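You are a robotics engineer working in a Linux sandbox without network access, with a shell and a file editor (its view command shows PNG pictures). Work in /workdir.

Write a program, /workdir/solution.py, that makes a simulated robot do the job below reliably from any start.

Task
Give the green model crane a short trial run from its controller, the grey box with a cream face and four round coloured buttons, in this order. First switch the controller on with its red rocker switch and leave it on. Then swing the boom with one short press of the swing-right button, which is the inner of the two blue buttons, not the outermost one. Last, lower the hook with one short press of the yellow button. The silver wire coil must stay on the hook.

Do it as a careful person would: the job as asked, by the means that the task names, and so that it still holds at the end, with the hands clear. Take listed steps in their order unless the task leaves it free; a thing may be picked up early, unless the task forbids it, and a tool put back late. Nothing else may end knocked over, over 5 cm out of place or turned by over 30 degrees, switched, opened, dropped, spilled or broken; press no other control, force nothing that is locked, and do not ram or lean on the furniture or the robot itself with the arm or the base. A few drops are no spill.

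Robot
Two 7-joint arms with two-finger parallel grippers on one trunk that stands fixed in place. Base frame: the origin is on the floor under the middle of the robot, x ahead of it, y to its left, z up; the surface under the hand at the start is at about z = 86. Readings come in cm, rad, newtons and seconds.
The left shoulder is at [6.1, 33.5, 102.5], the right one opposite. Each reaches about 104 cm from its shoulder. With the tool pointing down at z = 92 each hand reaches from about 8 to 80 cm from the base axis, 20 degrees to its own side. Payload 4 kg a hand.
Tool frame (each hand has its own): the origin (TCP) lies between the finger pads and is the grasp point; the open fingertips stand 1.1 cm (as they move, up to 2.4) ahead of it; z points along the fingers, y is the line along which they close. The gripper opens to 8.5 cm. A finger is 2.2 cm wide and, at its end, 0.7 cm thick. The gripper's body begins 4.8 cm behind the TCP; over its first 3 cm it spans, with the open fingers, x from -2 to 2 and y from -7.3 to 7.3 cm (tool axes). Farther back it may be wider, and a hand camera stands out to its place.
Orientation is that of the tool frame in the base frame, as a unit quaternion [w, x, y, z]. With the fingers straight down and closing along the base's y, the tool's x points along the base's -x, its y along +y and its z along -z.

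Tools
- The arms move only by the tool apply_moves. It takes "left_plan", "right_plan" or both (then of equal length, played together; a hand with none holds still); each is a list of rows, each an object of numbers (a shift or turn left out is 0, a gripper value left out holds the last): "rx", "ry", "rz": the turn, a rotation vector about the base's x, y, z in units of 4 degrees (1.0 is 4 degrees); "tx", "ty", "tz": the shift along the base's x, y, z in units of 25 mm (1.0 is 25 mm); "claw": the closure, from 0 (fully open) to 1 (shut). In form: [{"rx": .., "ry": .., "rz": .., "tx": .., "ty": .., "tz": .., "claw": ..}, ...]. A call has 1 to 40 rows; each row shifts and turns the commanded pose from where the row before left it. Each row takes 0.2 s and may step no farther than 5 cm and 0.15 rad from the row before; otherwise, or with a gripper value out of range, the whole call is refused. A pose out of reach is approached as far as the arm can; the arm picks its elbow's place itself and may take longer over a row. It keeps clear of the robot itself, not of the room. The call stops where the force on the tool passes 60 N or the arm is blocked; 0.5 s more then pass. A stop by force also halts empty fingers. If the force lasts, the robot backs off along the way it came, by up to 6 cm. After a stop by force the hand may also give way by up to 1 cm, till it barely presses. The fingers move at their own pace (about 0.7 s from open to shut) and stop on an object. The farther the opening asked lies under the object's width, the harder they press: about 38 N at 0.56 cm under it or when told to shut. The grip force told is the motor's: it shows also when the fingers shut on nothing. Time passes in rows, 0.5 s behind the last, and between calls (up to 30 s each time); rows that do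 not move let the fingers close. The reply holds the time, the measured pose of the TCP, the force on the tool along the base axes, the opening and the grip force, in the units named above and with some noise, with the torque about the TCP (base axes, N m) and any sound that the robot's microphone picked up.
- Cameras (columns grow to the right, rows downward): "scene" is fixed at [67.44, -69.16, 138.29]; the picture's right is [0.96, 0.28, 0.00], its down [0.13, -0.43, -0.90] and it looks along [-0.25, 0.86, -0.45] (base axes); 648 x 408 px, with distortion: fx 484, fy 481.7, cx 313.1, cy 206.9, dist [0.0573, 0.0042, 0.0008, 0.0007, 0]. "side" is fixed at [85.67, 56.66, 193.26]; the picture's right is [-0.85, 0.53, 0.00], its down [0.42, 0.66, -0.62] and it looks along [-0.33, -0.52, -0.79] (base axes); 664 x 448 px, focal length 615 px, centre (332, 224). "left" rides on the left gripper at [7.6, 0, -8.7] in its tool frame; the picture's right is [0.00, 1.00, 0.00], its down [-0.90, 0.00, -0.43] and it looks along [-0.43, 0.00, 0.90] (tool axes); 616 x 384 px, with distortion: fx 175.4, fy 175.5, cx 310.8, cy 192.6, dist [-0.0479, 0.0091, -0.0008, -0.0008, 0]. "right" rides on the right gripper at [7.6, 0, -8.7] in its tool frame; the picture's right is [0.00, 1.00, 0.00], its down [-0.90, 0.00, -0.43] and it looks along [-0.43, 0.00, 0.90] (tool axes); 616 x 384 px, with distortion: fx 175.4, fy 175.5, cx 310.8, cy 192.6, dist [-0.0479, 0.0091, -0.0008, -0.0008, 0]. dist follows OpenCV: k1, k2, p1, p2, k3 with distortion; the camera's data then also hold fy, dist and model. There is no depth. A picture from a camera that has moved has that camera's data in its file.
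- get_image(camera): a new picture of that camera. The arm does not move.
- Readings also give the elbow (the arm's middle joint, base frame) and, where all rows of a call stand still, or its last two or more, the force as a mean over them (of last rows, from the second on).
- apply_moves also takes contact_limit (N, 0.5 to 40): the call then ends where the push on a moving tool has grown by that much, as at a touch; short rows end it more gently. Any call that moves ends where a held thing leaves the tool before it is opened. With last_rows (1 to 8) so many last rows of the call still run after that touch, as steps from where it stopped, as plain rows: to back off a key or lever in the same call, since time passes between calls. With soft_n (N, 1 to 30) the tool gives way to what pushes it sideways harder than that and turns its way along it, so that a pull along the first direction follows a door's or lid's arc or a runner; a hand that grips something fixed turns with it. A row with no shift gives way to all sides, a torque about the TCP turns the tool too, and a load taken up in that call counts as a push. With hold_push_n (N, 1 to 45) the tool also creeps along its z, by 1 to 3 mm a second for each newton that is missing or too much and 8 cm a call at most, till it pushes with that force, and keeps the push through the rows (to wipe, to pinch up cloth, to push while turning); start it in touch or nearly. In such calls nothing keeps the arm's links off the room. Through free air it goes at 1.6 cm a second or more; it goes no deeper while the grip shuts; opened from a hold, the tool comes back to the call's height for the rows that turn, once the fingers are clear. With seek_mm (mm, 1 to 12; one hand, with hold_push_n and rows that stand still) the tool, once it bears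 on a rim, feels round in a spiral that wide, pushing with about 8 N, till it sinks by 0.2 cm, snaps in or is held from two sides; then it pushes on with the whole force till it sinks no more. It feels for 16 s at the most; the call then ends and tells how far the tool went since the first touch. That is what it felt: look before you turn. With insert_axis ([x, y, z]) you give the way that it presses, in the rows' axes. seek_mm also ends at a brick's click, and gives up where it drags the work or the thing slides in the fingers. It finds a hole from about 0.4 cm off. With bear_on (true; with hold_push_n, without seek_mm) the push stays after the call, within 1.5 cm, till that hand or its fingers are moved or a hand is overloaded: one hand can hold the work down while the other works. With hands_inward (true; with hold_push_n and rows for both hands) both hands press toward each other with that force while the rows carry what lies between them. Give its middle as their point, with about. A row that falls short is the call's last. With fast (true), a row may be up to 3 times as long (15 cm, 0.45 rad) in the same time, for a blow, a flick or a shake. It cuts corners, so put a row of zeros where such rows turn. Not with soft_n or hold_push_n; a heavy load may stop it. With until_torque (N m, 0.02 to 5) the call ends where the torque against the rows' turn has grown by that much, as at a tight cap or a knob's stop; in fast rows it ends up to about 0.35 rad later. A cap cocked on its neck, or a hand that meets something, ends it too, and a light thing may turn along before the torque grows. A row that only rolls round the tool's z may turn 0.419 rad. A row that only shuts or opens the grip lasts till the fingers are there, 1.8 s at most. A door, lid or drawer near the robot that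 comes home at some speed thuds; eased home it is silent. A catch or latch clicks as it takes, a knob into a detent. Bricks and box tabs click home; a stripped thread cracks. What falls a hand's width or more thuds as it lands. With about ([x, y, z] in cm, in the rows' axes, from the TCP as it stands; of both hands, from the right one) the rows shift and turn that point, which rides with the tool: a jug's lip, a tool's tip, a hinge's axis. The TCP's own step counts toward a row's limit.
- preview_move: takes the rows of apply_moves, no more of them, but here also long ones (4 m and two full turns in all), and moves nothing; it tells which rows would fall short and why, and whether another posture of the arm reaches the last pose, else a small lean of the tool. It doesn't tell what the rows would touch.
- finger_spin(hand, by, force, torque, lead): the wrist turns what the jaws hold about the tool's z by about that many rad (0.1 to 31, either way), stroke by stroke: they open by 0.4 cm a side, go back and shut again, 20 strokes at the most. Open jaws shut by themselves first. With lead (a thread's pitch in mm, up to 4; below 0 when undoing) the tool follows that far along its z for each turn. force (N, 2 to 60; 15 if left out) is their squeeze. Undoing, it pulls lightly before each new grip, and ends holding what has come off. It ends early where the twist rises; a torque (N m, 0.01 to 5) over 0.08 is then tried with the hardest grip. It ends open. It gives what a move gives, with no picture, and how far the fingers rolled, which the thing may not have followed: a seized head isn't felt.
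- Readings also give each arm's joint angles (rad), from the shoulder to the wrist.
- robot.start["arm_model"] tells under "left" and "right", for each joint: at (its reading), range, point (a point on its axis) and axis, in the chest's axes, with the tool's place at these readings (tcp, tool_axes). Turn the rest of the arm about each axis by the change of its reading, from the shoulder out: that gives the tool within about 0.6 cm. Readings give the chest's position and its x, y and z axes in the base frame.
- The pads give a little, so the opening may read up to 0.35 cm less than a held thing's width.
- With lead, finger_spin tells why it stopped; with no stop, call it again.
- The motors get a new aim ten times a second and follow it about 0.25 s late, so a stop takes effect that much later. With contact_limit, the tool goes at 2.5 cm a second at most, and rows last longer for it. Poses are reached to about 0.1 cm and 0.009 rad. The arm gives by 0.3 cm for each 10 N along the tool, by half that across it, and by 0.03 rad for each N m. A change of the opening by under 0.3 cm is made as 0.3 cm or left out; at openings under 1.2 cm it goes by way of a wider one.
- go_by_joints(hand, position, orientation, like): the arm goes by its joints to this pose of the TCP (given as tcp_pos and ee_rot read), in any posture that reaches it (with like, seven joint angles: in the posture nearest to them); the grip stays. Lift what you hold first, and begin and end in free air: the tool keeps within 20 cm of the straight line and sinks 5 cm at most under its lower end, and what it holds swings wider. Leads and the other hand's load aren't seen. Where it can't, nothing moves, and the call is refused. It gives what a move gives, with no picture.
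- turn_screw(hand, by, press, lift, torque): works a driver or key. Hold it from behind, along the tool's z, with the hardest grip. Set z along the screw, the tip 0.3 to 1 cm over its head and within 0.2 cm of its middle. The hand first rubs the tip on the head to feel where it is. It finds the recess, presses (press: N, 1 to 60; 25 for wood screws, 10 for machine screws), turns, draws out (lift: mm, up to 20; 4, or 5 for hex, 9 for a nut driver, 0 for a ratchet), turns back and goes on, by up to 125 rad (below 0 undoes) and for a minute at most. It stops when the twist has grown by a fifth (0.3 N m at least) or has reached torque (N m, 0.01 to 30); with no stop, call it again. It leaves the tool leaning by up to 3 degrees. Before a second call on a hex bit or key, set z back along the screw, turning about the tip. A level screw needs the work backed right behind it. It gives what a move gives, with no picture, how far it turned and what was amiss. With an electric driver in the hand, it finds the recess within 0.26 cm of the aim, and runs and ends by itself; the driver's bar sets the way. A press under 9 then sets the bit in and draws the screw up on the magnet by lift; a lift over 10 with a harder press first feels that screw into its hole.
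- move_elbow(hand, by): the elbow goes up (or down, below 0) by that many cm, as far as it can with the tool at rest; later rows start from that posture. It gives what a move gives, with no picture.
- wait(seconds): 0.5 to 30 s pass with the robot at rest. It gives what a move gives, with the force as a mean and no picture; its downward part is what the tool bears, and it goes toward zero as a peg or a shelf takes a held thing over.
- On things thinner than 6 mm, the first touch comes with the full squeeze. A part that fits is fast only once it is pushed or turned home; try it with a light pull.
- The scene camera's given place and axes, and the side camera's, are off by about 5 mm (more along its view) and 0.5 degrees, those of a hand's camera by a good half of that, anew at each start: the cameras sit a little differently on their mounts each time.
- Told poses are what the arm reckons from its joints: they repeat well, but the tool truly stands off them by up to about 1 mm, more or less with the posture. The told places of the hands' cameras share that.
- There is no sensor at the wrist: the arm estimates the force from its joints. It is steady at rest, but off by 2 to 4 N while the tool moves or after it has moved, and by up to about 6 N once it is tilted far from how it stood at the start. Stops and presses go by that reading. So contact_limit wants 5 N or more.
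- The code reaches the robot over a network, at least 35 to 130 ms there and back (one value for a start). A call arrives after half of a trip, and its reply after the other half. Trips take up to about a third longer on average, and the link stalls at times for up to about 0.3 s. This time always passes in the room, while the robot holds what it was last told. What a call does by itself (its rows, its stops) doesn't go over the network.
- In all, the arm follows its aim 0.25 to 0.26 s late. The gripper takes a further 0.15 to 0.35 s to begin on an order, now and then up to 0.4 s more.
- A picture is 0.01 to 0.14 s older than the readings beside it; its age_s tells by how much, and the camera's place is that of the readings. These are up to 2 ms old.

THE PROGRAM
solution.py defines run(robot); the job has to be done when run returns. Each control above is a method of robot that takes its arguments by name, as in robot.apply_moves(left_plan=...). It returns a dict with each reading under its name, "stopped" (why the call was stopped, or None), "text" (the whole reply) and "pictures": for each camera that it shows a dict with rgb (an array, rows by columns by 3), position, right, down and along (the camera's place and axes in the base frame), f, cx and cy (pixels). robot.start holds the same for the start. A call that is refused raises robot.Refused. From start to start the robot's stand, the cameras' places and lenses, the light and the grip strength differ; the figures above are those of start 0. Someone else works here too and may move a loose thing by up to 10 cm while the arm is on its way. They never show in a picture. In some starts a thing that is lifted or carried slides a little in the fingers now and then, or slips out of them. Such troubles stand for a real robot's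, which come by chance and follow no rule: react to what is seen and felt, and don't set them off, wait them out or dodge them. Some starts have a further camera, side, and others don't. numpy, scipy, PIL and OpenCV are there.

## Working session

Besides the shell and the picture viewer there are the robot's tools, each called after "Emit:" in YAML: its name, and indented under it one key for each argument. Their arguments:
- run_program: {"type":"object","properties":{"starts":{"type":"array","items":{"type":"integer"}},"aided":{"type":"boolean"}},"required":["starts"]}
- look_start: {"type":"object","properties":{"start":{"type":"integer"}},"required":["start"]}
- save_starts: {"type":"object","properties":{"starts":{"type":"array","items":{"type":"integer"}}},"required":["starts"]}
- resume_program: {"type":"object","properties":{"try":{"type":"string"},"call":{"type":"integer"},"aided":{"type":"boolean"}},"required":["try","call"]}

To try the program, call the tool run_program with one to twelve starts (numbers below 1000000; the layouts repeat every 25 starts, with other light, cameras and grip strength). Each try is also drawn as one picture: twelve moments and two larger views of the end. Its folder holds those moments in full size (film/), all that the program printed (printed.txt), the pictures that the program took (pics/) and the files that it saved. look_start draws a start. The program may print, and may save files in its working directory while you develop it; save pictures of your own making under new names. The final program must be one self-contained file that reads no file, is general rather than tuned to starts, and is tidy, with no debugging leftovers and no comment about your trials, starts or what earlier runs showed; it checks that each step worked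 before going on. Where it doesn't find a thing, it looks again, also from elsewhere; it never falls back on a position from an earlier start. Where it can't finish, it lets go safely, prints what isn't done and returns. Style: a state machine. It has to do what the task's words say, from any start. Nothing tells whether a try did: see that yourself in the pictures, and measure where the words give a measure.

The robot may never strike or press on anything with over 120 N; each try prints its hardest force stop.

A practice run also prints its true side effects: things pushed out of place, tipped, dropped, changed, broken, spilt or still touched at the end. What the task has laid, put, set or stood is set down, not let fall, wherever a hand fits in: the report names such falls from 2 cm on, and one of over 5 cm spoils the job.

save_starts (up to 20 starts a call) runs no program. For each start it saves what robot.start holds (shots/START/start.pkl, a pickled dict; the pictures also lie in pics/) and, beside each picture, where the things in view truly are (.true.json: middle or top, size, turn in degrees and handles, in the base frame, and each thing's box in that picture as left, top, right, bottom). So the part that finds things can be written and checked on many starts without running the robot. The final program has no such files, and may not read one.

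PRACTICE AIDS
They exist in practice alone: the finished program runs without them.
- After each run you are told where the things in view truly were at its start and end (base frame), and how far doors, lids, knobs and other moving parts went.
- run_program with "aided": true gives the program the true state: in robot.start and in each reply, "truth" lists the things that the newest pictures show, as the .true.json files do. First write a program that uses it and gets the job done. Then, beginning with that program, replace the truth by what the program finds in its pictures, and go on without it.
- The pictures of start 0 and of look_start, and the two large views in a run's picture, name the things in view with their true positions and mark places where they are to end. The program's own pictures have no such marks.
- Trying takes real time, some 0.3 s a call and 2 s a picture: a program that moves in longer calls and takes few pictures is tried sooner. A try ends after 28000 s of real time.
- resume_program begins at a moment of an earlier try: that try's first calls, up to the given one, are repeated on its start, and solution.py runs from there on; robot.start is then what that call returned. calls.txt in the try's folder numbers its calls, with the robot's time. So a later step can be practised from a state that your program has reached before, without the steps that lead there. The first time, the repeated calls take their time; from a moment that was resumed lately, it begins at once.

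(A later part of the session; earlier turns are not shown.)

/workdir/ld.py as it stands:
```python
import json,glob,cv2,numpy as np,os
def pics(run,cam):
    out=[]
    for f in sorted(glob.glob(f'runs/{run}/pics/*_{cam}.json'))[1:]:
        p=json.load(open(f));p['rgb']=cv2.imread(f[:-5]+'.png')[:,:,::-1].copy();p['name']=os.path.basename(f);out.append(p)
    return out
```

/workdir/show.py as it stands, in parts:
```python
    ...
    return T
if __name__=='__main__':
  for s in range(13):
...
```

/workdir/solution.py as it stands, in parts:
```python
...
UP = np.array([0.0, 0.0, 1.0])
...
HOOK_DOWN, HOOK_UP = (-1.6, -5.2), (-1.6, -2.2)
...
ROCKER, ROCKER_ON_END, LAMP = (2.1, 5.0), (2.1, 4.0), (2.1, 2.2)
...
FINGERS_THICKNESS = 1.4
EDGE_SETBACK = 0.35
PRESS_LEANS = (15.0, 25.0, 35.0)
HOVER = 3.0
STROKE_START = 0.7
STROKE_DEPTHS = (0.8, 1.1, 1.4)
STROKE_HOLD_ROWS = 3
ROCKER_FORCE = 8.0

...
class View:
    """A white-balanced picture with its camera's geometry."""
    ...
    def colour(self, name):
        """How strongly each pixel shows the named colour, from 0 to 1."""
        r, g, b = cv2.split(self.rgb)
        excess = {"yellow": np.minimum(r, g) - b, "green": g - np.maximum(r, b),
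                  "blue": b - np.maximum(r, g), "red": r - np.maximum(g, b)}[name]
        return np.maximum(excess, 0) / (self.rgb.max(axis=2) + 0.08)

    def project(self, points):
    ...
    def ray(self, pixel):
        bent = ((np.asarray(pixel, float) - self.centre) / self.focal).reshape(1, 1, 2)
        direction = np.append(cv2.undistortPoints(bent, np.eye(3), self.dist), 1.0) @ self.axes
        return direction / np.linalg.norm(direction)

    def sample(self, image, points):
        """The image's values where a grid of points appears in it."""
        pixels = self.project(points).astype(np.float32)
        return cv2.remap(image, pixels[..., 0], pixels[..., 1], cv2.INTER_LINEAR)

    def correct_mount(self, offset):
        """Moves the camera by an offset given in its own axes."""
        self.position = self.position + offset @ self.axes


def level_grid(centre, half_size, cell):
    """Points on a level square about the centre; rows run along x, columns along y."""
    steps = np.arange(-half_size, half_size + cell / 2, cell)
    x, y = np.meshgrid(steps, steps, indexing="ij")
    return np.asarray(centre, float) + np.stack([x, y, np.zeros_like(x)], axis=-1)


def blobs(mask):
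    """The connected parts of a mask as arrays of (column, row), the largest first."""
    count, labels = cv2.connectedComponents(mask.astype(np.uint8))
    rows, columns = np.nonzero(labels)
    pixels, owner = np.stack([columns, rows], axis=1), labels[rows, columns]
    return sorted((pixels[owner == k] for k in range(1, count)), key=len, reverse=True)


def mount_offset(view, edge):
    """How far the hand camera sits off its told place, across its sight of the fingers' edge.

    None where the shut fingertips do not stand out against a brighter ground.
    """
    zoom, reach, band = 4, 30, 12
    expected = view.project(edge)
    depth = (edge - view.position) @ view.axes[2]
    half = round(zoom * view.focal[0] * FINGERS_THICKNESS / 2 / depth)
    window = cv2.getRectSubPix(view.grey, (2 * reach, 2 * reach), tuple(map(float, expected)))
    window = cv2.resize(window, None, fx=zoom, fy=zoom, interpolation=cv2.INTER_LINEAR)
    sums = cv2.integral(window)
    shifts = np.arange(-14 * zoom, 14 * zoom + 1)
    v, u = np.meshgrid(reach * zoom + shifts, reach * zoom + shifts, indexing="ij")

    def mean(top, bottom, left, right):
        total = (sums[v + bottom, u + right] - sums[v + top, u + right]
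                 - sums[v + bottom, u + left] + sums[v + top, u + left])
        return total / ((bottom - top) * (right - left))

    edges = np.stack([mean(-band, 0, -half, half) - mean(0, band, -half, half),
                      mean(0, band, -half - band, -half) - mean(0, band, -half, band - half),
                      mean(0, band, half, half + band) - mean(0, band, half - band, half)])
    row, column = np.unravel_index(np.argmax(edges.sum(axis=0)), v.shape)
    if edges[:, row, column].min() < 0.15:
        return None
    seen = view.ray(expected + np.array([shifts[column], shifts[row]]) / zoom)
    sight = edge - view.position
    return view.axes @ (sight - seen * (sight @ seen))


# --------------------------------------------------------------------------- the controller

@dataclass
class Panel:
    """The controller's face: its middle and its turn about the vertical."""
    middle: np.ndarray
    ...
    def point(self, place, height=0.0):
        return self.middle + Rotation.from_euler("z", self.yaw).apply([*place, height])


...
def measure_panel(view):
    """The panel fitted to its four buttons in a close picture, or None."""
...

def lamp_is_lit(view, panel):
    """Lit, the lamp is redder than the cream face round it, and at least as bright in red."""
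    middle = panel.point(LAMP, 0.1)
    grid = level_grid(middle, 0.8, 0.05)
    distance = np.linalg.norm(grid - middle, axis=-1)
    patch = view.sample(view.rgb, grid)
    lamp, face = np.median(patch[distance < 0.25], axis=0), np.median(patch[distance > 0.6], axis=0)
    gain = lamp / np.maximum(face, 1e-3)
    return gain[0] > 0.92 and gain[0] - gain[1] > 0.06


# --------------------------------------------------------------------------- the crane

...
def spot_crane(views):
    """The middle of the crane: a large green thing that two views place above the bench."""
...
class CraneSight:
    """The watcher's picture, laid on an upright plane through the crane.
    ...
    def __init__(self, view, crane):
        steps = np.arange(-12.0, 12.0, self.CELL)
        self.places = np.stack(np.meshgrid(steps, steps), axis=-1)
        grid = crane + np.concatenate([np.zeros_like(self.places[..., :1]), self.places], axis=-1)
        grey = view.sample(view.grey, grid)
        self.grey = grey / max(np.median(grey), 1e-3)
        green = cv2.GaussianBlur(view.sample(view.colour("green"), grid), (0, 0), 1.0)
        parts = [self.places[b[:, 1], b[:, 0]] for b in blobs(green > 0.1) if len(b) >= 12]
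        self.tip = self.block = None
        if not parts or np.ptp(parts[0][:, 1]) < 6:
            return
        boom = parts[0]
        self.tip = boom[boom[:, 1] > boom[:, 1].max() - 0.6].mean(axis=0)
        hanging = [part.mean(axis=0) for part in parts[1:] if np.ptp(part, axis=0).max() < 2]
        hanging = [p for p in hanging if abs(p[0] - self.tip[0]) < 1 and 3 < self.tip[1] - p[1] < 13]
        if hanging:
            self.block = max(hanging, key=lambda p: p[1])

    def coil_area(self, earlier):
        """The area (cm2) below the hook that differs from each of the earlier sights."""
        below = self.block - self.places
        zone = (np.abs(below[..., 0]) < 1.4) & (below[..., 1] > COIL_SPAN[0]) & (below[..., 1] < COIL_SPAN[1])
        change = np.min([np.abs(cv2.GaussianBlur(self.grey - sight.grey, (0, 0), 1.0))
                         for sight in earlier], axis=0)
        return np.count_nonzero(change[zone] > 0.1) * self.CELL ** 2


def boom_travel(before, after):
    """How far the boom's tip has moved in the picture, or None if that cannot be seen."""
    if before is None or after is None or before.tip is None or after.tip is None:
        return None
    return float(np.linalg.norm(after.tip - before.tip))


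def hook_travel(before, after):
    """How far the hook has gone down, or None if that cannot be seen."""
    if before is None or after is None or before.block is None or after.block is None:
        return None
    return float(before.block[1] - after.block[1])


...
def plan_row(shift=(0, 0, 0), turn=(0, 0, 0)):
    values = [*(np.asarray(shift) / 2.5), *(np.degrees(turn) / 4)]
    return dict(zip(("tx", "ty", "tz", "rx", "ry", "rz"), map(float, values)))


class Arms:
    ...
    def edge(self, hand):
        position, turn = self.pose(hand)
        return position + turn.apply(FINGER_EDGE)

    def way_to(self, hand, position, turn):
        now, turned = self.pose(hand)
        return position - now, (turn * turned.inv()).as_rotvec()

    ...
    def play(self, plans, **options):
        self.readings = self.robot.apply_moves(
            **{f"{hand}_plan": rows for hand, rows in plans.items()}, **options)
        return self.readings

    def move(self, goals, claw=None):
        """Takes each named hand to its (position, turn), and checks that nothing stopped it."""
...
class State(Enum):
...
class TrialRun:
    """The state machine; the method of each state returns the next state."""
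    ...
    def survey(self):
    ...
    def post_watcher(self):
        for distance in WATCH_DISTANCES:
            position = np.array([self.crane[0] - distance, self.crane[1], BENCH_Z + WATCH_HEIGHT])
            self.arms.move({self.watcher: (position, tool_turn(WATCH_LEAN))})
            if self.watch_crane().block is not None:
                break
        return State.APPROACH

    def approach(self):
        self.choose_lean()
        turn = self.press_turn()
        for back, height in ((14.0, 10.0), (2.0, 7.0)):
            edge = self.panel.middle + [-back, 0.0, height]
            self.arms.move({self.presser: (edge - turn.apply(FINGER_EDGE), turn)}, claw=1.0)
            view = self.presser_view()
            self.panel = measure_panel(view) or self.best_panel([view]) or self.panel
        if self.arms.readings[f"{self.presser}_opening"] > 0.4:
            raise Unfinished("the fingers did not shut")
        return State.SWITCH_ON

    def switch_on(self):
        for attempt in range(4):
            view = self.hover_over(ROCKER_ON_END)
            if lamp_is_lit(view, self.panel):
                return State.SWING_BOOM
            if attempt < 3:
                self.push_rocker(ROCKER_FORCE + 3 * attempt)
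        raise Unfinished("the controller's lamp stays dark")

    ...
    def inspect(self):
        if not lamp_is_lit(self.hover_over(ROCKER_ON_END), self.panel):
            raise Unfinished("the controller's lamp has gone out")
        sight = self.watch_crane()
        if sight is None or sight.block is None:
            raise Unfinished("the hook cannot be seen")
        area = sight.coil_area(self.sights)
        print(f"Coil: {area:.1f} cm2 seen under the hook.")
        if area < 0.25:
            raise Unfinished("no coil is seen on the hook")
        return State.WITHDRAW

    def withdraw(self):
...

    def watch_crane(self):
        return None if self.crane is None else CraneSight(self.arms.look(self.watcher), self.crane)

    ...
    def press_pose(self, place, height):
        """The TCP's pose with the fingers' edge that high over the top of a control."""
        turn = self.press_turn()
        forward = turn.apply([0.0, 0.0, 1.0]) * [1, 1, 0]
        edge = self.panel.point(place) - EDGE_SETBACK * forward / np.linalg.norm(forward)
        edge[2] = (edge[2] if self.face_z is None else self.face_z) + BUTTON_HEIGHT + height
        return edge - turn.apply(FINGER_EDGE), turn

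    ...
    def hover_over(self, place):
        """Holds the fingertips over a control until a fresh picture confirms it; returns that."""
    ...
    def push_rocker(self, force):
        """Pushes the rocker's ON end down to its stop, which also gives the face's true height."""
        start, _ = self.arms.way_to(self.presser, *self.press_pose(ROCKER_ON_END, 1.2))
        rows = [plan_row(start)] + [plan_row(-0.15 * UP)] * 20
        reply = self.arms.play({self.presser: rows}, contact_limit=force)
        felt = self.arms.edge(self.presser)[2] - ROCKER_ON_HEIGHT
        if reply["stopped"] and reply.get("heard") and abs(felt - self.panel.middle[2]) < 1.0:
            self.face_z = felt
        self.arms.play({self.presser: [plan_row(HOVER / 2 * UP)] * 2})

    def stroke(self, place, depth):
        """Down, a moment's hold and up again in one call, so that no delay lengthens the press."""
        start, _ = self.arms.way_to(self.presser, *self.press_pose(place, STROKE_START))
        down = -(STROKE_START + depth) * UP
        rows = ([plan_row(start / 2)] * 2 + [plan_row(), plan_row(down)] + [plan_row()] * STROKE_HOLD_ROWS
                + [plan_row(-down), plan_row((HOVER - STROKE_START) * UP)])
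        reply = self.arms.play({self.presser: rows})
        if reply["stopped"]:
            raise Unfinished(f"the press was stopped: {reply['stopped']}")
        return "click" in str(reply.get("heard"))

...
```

View /workdir/v/a.png

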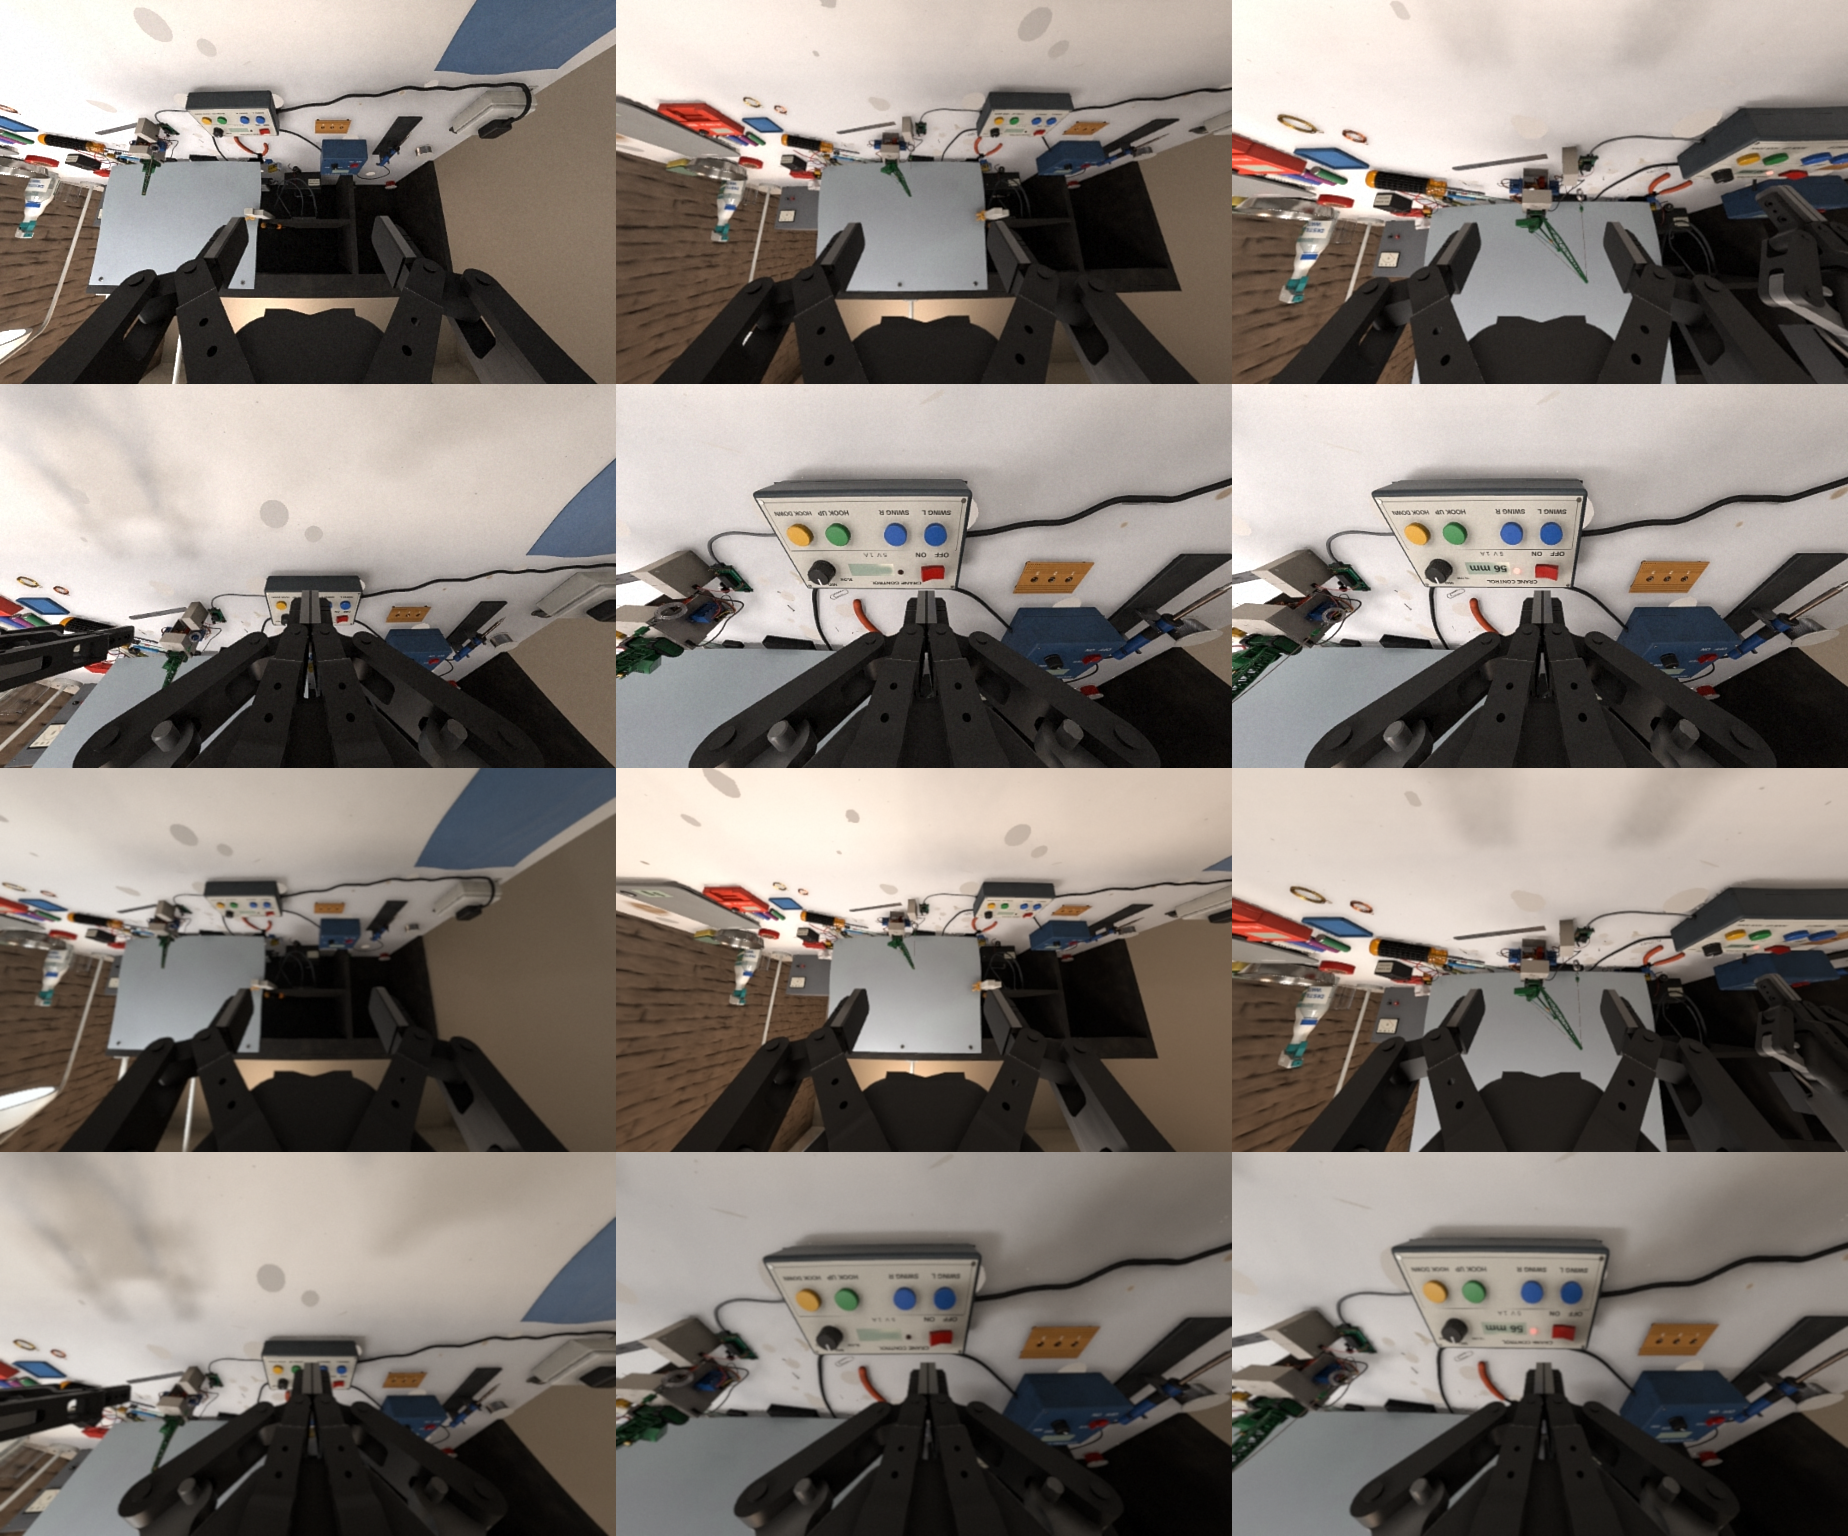

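```bash
cd /workdir; cat > dbg.py <<'E'
from ld import *
import solution as S, sys
C={0:(60.8,2.2),1:(60.8,-2.8),2:(65.8,2.2),3:(65.8,-2.8)}
def edge_of(v):
    # tool axes from the camera's nominal mount
    M=np.array([[0,1,0],[-0.9029,0,-0.4298],[-0.4298,0,0.9029]]);T=v.axes.T@M
    return v.position+T@(S.FINGER_EDGE-np.array([7.6,0,-8.7]))
if __name__=='__main__':
  rows=[];tips=[]
  for s in range(4):
    L=pics(f'007_start{s}','left');R=pics(f'007_start{s}','right')
    cr=S.spot_crane([S.View(L[0]),S.View(R[0])])
    row=[]
    for p in (R[1],R[-1]):
        v=S.View(p);steps=np.arange(-12.0,12.0,.1);pl=np.stack(np.meshgrid(steps,steps),-1);g=cr+np.concatenate([pl[...,:1]*0,pl],-1)
        row+= [np.clip(v.sample(v.rgb,g)*230,0,255)[::-1,::-1],np.repeat(np.clip(v.sample(v.colour('green'),g)*1000,0,255)[::-1,::-1,None],3,2)]
    rows.append(np.hstack(row));t=[]
    for p in L[1:]:
        v=S.View(p);e=edge_of(v);o=S.mount_offset(v,e);raw=S.measure_panel(v)
        u=v.project(e);w=cv2.resize(cv2.getRectSubPix(p['rgb'],(40,30),tuple(map(float,u))),None,fx=3.4,fy=3.4)
        t.append(w)
        c=np.array([*C[s],90.]);msg=''
        if raw is not None:
            m=raw.point(S.LAMP,0.1);g=S.level_grid(m,.8,.05);d=np.linalg.norm(g-m,axis=-1);pa=v.sample(v.rgb,g)
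            msg=f"raw {np.round(raw.middle-c,2)} yaw {np.degrees(raw.yaw):.1f} lamp {np.round(np.median(pa[d<.25],0)/np.median(pa[d>.6],0),2)}"
        print(s,p['name'][:3],None if o is None else np.round(o,2),msg)
    tips.append(np.hstack(t[:7]))
  cv2.imwrite('v/a.png',cv2.resize(np.vstack(rows+[cv2.resize(np.vstack(tips),(960,400))]).astype(np.uint8)[:,:,::-1],None,fx=1.2,fy=1.2))
E
python3 dbg.py
```

```text
0 011 None 
0 014 [ 0.63 -0.45  0.09] raw [-0.53 -0.08  0.08] yaw 0.1 lamp [0.34 0.29 0.27]
0 016 [ 0.63 -0.45  0.09] raw [-0.55 -0.07  0.12] yaw 0.0 lamp [0.3  0.23 0.21]
0 021 None raw [-0.55 -0.09  0.13] yaw -0.1 lamp [1.35 1.12 1.13]
0 024 None raw [-0.56 -0.06  0.13] yaw 0.1 lamp [1.02 1.03 1.03]
0 032 None raw [-0.55 -0.07  0.13] yaw 0.3 lamp [1.58 1.36 1.38]
0 038 [ 0.62 -0.43  0.08] raw [-0.54 -0.07  0.12] yaw -0.1 lamp [1.17 1.11 1.11]
1 011 None 
1 014 None raw [-0.43 -0.04 -0.17] yaw -0.1 lamp [0.31 0.25 0.21]
1 016 [ 0.67 -0.36  0.08] raw [-0.4  -0.02 -0.2 ] yaw -0.2 lamp [0.32 0.23 0.21]
1 021 None raw [-0.41 -0.01 -0.16] yaw -0.2 lamp [1.19 0.96 0.99]
1 024 None raw [-0.43 -0.01 -0.17] yaw -0.1 lamp [0.73 0.74 0.74]
1 032 None raw [-0.42 -0.03 -0.19] yaw 0.0 lamp [1.32 1.06 1.08]
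1 038 None raw [-0.4  -0.05 -0.16] yaw -0.3 lamp [1.19 0.96 0.99]
2 011 None 
2 014 None raw [ 0.28 -0.19 -0.39] yaw -0.0 lamp [0.6  0.57 0.56]
2 016 None raw [ 0.29 -0.16 -0.31] yaw -0.1 lamp [0.47 0.42 0.4 ]
2 021 None raw [ 0.27 -0.18 -0.33] yaw -0.1 lamp [1.37 1.03 1.05]
2 024 None raw [ 0.26 -0.15 -0.34] yaw 0.1 lamp [1.48 1.07 1.09]
2 032 None raw [ 0.27 -0.17 -0.39] yaw 0.1 lamp [1.51 1.17 1.18]
2 038 None raw [ 0.28  0.11 -0.32] yaw -0.5 lamp [1.39 1.04 1.06]
3 011 None raw [-0.1  -0.07  0.26] yaw -0.6 lamp [0.83 0.79 0.86]
3 014 None raw [ 0.23 -0.06  0.13] yaw -0.1 lamp [0.28 0.24 0.21]
3 016 None raw [ 0.26 -0.08  0.08] yaw -0.3 lamp [0.28 0.21 0.2 ]
3 021 None raw [ 0.26 -0.09  0.08] yaw -0.2 lamp [1.46 1.01 1.01]
3 024 None raw [ 0.21 -0.07  0.11] yaw -0.1 lamp [1.29 0.94 0.97]
3 032 [-0.62  0.35  0.01] raw [ 0.17 -0.08  0.18] yaw -0.0 lamp [1.55 1.1  1.09]
3 038 None raw [0.22 0.18 0.11] yaw -0.9 lamp [1.46 1.02 1.02]
```

View /workdir/v/a.png

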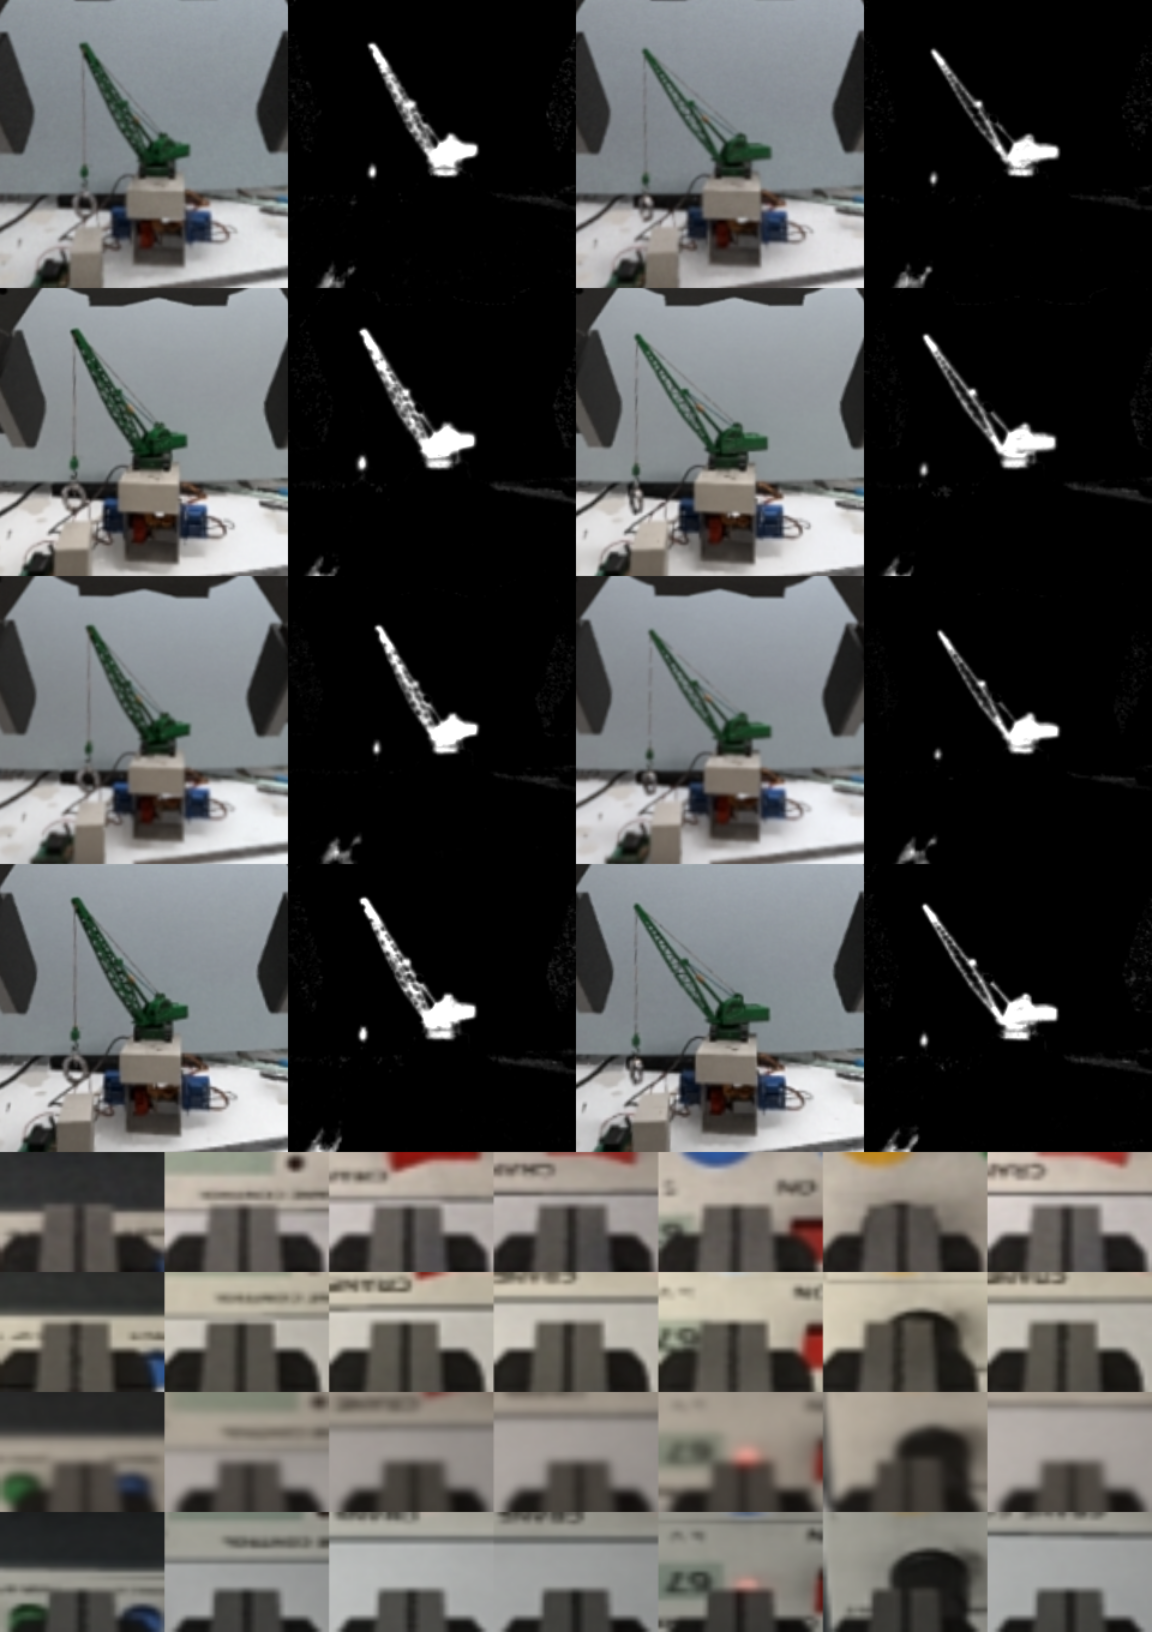

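```bash
cd /workdir; python3 - <<'E'
import re
s=open('solution.py').read()
a=s.index('def mount_offset'); b=s.index('# --------------------------------------------------------------------------- the controller')
s=s[:a]+'''def mount_offset(view, edge):
    """How far the hand camera sits off its told place, across its sight of the fingers' edge.

    The shut fingertips show as a grey block between two black shoulders. The result, in the
    camera's axes, is None where that block does not stand out against a brighter ground.
    """
    zoom, reach, search = 4, 40, 16
    expected = view.project(edge)
    half = view.focal[0] * FINGERS_THICKNESS / 2 / ((edge - view.position) @ view.axes[2])
    window = cv2.getRectSubPix(view.grey, (2 * reach, 2 * reach), tuple(map(float, expected)))
    sums = cv2.integral(cv2.resize(window, None, fx=zoom, fy=zoom))
    shifts = np.arange(-search * zoom, search * zoom + 1)
    v, u = np.meshgrid(reach * zoom + shifts, reach * zoom + shifts, indexing="ij")

    def mean(rows, columns):
        """The mean brightness of a box, given in half widths of the block from its edge's middle."""
        (top, bottom), (left, right) = np.round(np.sort([rows, columns]) * half * zoom).astype(int)
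        total = (sums[v + bottom, u + right] - sums[v + top, u + right]
                 - sums[v + bottom, u + left] + sums[v + top, u + left])
        return total / ((bottom - top) * (right - left))

    outline = [mean((-0.3, 0), (-1, 1)) - mean((0, 0.3), (-1, 1))]
    shoulders = []
    for side in (-1, 1):
        outline.append(mean((0, 0.4), (side, 1.3 * side)) - mean((0, 0.4), (side, 0.7 * side)))
        shoulders.append(mean((1.1, 1.6), (0.3 * side, 0.9 * side)) - mean((1.1, 1.6), (1.3 * side, 1.7 * side)))
    valid = (np.min(outline, axis=0) > 0.1) & (np.min(shoulders, axis=0) > 0.04)
    if not valid.any():
        return None
    row, column = np.unravel_index(np.argmax(np.sum(outline, axis=0) * valid), valid.shape)
    seen = view.ray(expected + np.array([shifts[column], shifts[row]]) / zoom)
    sight = edge - view.position
    return view.axes @ (sight - seen * (sight @ seen))


'''+s[b:]
a=s.index('def lamp_is_lit'); b=s.index('# --------------------------------------------------------------------------- the crane')
s=s[:a]+'''def lamp_level(view, panel):
    """The lamp's darkest red against that of the face round it: unlit, it is a dark spot."""
    middle = panel.point(LAMP, 0.1)
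    grid = level_grid(middle, 0.8, 0.05)
    distance = np.linalg.norm(grid - middle, axis=-1)
    red = view.sample(view.rgb[..., 0], grid)
    return np.percentile(red[distance < 0.3], 15) / max(np.median(red[distance > 0.6]), 1e-3)


'''+s[b:]
a=s.index('        green = cv2.GaussianBlur(view.sample(view.colour("green"), grid)'); b=s.index('    def coil_area')
s=s[:a]+'''        green = cv2.GaussianBlur(view.sample(view.colour("green"), grid), (0, 0), 1.5)
        self.tip = self.block = None
        parts = blobs(cv2.morphologyEx((green > 0.05).astype(np.uint8), cv2.MORPH_CLOSE, np.ones((7, 7))))
        if not parts:
            return
        boom = self.places[parts[0][:, 1], parts[0][:, 0]]
        if np.ptp(boom[:, 1]) < 6:
            return
        self.tip = boom[boom[:, 1] > boom[:, 1].max() - 0.8].mean(axis=0)
        below = self.tip - self.places
        green[parts[0][:, 1], parts[0][:, 0]] = 0
        green *= (np.abs(below[..., 0]) < 1.0) & (below[..., 1] > 3) & (below[..., 1] < 13)
        if green.max() > 0.035:
            block = blobs(green > 0.6 * green.max())[0]
            self.block = self.places[block[:, 1], block[:, 0]].mean(axis=0)

'''+s[b:]
s=s.replace('''        for attempt in range(4):
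            view = self.hover_over(ROCKER_ON_END)
            if lamp_is_lit(view, self.panel):
                return State.SWING_BOOM
            if attempt < 3:
                self.push_rocker(ROCKER_FORCE + 3 * attempt)
''','''        self.hover_over(ROCKER_ON_END)
        for force in ROCKER_FORCES:
            self.push_rocker(force)
            if self.lamp_is_lit():
                return State.SWING_BOOM
''').replace('ROCKER_FORCE = 8.0','ROCKER_FORCES = (8.0, 11.0, 14.0)')
s=s.replace('if not lamp_is_lit(self.hover_over(ROCKER_ON_END), self.panel):','if not self.lamp_is_lit():')
s=s.replace('''    def watch_crane(self):''','''    def lamp_is_lit(self):
        view = self.hover_over(ROCKER_ON_END)
        return lamp_level(view, self.panel) > 0.85

    def watch_crane(self):''')
s=s.replace('if reply["stopped"] and reply.get("heard") and abs','if reply["stopped"] and abs')
s=s.replace('((14.0, 10.0), (2.0, 7.0))','((22.0, 8.0), (2.0, 7.0))')
open('solution.py','w').write(s)
E
cp solution.py main.py
cat > ev.py <<'E'
from ld import *
import main as S, sys, glob
C={0:(60.8,2.2),1:(60.8,-2.8),2:(65.8,2.2),3:(65.8,-2.8)}
def edge_of(v):
    M=np.array([[0,1,0],[-0.9029,0,-0.4298],[-0.4298,0,0.9029]]);T=v.axes.T@M
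    return v.position+T@(S.FINGER_EDGE-np.array([7.6,0,-8.7]))
np.set_printoptions(precision=2,suppress=True,linewidth=200)
for d in sorted(glob.glob(f'runs/{sys.argv[1]}_start*'),key=lambda d:int(d.split('start')[1])):
    run=d[5:];s=int(run.split('start')[1]);L=pics(run,'left');R=pics(run,'right')
    cr=S.spot_crane([S.View(L[0]),S.View(R[0])])
    offs=[S.mount_offset(S.View(p),edge_of(S.View(p))) for p in L[1:]];ok=np.array([o for o in offs if o is not None])
    E=[];lamp=[]
    for p in L[2:]:
        v=S.View(p)
        if len(ok): v.correct_mount(np.median(ok,0))
        m=S.measure_panel(v)
        if m is None: lamp.append(-1);continue
        c=min((np.array([*c,90.]) for c in C.values()),key=lambda c:np.linalg.norm(c-m.middle))
        E.append(m.middle-c);lamp.append(S.lamp_level(v,m))
    sg=[S.CraneSight(S.View(p),cr) for p in R[-5:]] if cr is not None else []
    f=lambda x:None if x is None else round(x,2)
    print(s,''.join('-' if o is None else '+' for o in offs),np.median(ok,0)[:2] if len(ok) else '',f(float(np.ptp(ok,axis=0).max())) if len(ok) else '','err',E[1],'moved',(E[-1]-E[1])[:2],'lamp',np.array(lamp)[[0,1,2,-1]],
      'boom',f(S.boom_travel(sg[0],sg[1])),f(S.boom_travel(sg[2],sg[3])),'hook',f(S.hook_travel(sg[2],sg[3])),f(S.hook_travel(sg[3],sg[4])),'coil',f(sg[4].coil_area([sg[0],sg[2]])) if sg[4].block is not None else None)
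E
python3 ev.py 007
cat main.py > solution.py; cat >> solution.py <<'E'

def run(robot):
    global STROKE_HOLD_ROWS
    j=TrialRun(robot);j.survey();j.post_watcher();j.approach();j.face_z=90.0
    for lean,depth,n in ((15,.8,1),(15,.55,1),(15,.55,2),(22,.8,1),(22,.55,1),(22,.55,2),(30,.55,1)):
        j.lean=lean;j.hover_over(HOOK_DOWN);j.hover_over(HOOK_DOWN);p0=j.panel.middle.copy()
        start,_=j.arms.way_to('left',*j.press_pose(HOOK_DOWN,.5));down=-(.5+depth)*UP
        r=j.arms.play({'left':[plan_row(start/2)]*2+[plan_row()]+[plan_row(down/n)]*n+[plan_row()]*2+[plan_row(-down/n)]*n+[plan_row(2*UP)]})
        j.hover_over(HOOK_DOWN);print(lean,depth,n,r.get('heard'),np.round(j.panel.middle-p0,2),r['left_joint angles'][3])
    for lean in (15,22):
        j.lean=lean;j.hover_over(HOOK_DOWN);j.arms.move({'left':j.press_pose(HOOK_DOWN,.4)})
        for i in range(6):
            r=j.arms.play({'left':[plan_row(-.2*UP)]+[plan_row()]*2});print(lean,np.round(j.arms.edge('left'),2),r['left_mean force'],r.get('heard'))
        j.arms.play({'left':[plan_row(UP)]*3})
    j.withdraw()
E
```

```text
0 -++++++ [0.06 0.07] 0.06 err [-0.49 -0.02  0.16] moved [0. 0.] lamp [0.22 0.26 1.28 1.14] boom 0.03 0.0 hook 0.03 1.19 coil 1.82
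1 +++++++ [0.15 0.15] 0.37 err [-0.3   0.13 -0.1 ] moved [ 0.   -0.03] lamp [0.2  0.3  1.13 1.13] boom 1.2 0.0 hook 1.31 -0.0 coil 2.05
2 -++++-+ [-0.07 -0.2 ] 0.02 err [ 0.15 -0.23 -0.45] moved [-0.    0.27] lamp [0.52 0.38 1.26 1.28] boom 1.26 0.01 hook 1.18 -0.01 coil 1.38
3 +++++-+ [-0.04 -0.34] 0.09 err [ 0.02 -0.11 -0.18] moved [-0.04  0.26] lamp [0.21 0.24 1.28 1.3 ] boom 1.32 0.0 hook 1.28 -0.01 coil 1.95
```

Emit:
run_program:
  starts: [3]
  aided: true

```text
start 3: the program ran to its end; ended at 89 s after 84 calls; force stops 0; side effects: none; picture: runs/008_start3/film.png
truly, at the start (base frame, cm): crane power switch middle [67.9, 2.3, 90.3], turned to -12.0 degrees (shut -12.0, open 12.0); swing right button middle [64.2, -0.6, 90.3], slid to -0.0 (shut 0.0, open 0.3); hook down button middle [64.2, -8.0, 90.3], slid to -0.0 (shut 0.0, open 0.3); solder coil middle [72.3, -25.5, 91.7], turned -118.0 degrees; swing left button middle [64.2, 2.4, 90.3], slid to -0.0 (shut 0.0, open 0.3); crane controller cord middle [61.7, 30.1, 87.0]; hook up button middle [64.2, -5.0, 90.3], slid to -0.0 (shut 0.0, open 0.3); blue shop towel middle [47.3, 41.3, 86.1], its own corners [[36.6, 51.0, 86.2], [37.4, 31.2, 86.1], [57.3, 32.0, 86.1], [56.5, 51.7, 86.2]], 100% lying open; crane controller middle [65.8, -2.8, 88.0], turned -90.0 degrees; practice circuit board middle [71.8, 17.0, 86.5], turned -90.0 degrees; speed dial middle [67.7, -7.5, 90.7], turned to -0.0 degrees (shut -60.0, open 60.0); heat dial middle [80.9, 18.5, 92.9], turned to -60.0 degrees (shut -60.0, open 60.0); soldering station switch middle [80.9, 24.0, 92.5], turned to -12.0 degrees (shut -12.0, open 12.0)
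truly, at the end (base frame, cm): crane power switch middle [67.9, 2.3, 90.3], turned to -12.0 degrees (shut -12.0, open 12.0); swing right button middle [64.2, -0.6, 90.3], slid to -0.0 (shut 0.0, open 0.3); hook down button middle [64.2, -8.0, 90.3], slid to -0.0 (shut 0.0, open 0.3); solder coil middle [72.3, -25.5, 91.7], turned -118.0 degrees; swing left button middle [64.2, 2.4, 90.3], slid to -0.0 (shut 0.0, open 0.3); crane controller cord middle [61.7, 30.1, 87.0]; hook up button middle [64.2, -5.0, 90.3], slid to -0.0 (shut 0.0, open 0.3); blue shop towel middle [47.3, 41.3, 86.1], its own corners [[36.6, 51.0, 86.2], [37.4, 31.2, 86.1], [57.3, 32.0, 86.1], [56.5, 51.7, 86.2]], 100% lying open; crane controller middle [65.8, -2.8, 88.0], turned -90.0 degrees; practice circuit board middle [71.8, 17.0, 86.5], turned -90.0 degrees; speed dial middle [67.7, -7.5, 90.7], turned to 0.0 degrees (shut -60.0, open 60.0); heat dial middle [80.9, 18.5, 92.9], turned to -60.0 degrees (shut -60.0, open 60.0); hoist line middle [72.3, -25.5, 100.5], turned to -0.0 degrees (shut -80.0, open 80.0); soldering station switch middle [80.9, 24.0, 92.5], turned to -12.0 degrees (shut -12.0, open 12.0); hoist line middle [72.3, -25.5, 99.1], slid to 0.0 (shut -1.5, open 2.4); hoist line middle [72.3, -25.5, 97.7], slid to 0.0 (shut -3.0, open 4.6)
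truly, parts that move: crane power switch turns from -12 (shut) to 12 (open) degrees: -12 at the start, -12 to -12 on the way, -12 at the end; swing right button slides from 0 (shut) to 3 (open) mm: -0 at the start, -0 to -0 on the way, -0 at the end; hook down button slides from 0 (shut) to 3 (open) mm: -0 at the start, -0 to 3 on the way, -0 at the end; swing left button slides from 0 (shut) to 3 (open) mm: -0 at the start, -0 to -0 on the way, -0 at the end; hook up button slides from 0 (shut) to 3 (open) mm: -0 at the start, -0 to -0 on the way, -0 at the end; speed dial turns from -60 (shut) to 60 (open) degrees: -0 at the start, -0 to -0 on the way, 0 at the end; heat dial turns from -60 (shut) to 60 (open) degrees: -60 at the start, -60 to -60 on the way, -60 at the end; soldering station switch turns from -12 (shut) to 12 (open) degrees: -12 at the start, -12 to -12 on the way, -12 at the end
15 0.8 1 click, click [ 0.01 -0.01 -0.01] 0.712
15 0.55 1 click [-0.01  0.01 -0.03] 0.712
15 0.55 2 click [-0.02 -0.    0.02] 0.712
22 0.8 1 click, click [0.   0.01 0.02] 0.93
22 0.55 1 click [-0.01  0.01 -0.01] 0.915
22 0.55 2 click [ 0.01  0.01 -0.01] 0.92
30 0.55 1 click [ 0.02  0.05 -0.01] 1.122
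15 [63.74 -7.86 90.84] [0.49, -0.37, 0.56] None
15 [63.74 -7.87 90.63] [1.19, 0.22, 1.23] None
15 [63.77 -7.88 90.5 ] [1.44, 0.04, 2.08] None
15 [63.74 -7.85 90.32] [1.74, 0.64, 4.1] click
15 [63.73 -7.85 90.31] [1.2, 1.13, 6.58] None
15 [63.73 -7.85 90.3 ] [0.6, 1.66, 8.89] None
22 [63.76 -7.95 90.81] [0.32, 1.35, 0.82] None
22 [63.77 -7.94 90.62] [0.57, 1.43, 1.56] None
22 [63.77 -7.97 90.5 ] [0.03, 1.26, 2.8] None
22 [63.77 -7.94 90.3 ] [-0.08, 0.73, 4.31] click
22 [63.77 -7.94 90.3 ] [-0.53, 1.11, 6.13] None
22 [63.77 -7.94 90.29] [-1.11, 1.63, 8.45] None
```

```bash
cd /workdir; python3 - <<'E'
from ld import *
import main as S
np.set_printoptions(precision=2,suppress=True)
for s in (2,3):
    R=pics(f'007_start{s}','right')[1:];L=pics(f'007_start{s}','left')
    ref=R[0]['rgb'][95:175,440:600].mean(2).astype(np.float32)
    for p in R:
        g=p['rgb'][95:175,440:600].mean(2).astype(np.float32)
        w=np.eye(2,3,dtype=np.float32)
        try: _,w=cv2.findTransformECC(ref[:55],g[:55],w,cv2.MOTION_TRANSLATION)
        except Exception as e: pass
        print(s,p['name'],w[:,2])
    for p in L[3:]:
        from dbg import edge_of
        print('   ',p['name'],edge_of(S.View(p)))
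E
sed -n 26,33p runs/007_start2/calls.txt
```

```text
2 006_right.json [0. 0.]
2 022_right.json [-0.49  0.1 ]
2 028_right.json [-0.44  0.08]
2 029_right.json [-0.35  0.08]
2 036_right.json [2.46 0.04]
2 039_right.json [1.94 0.09]
    016_left.json [67.73  5.91 93.19]
    021_left.json [67.79  5.85 93.5 ]
    024_left.json [64.05  4.07 93.59]
    032_left.json [64.02 -3.38 93.5 ]
    038_left.json [68.05  5.42 93.6 ]
3 006_right.json [ 0. -0.]
3 022_right.json [ 0.42 -0.44]
3 028_right.json [ 0.45 -0.43]
3 029_right.json [ 0.48 -0.43]
3 036_right.json [ 3.77 -0.9 ]
3 039_right.json [ 3.86 -1.17]
    016_left.json [67.87  1.04 93.72]
    021_left.json [67.97  1.01 93.58]
    024_left.json [64.04 -0.79 93.69]
    032_left.json [64.09 -8.19 93.66]
    038_left.json [68.09  0.55 93.67]
26 29.8 s apply_moves
27 29.9 s get_image
28 32.6 s apply_moves
29 36.2 s wait
30 36.3 s get_image
31 38.1 s apply_moves
32 38.2 s get_image
33 38.5 s get_image
```

```bash
cd /workdir; python3 - <<'E'
s=open('main.py').read()
s=s.replace('EDGE_SETBACK = 0.35','EDGE_SETBACK = 0.4').replace('PRESS_LEANS = (15.0, 25.0, 35.0)','PRESS_LEANS = (20.0, 28.0, 36.0)').replace('STROKE_HOLD_ROWS = 3','STROKE_HOLD_ROWS = 2')
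s=s.replace('''        down = -(STROKE_START + depth) * UP
        rows = ([plan_row(start / 2)] * 2 + [plan_row(), plan_row(down)] + [plan_row()] * STROKE_HOLD_ROWS
                + [plan_row(-down), plan_row((HOVER - STROKE_START) * UP)])
''','''        lifts = [0.0, -STROKE_START, -depth] + [0.0] * STROKE_HOLD_ROWS + [depth, HOVER / 2, HOVER / 2]
        rows = [plan_row(start / 2)] * 2 + [plan_row(lift * UP) for lift in lifts]
''')
open('main.py','w').write(s)
E
cp main.py solution.py
```

```text
(no output)
```

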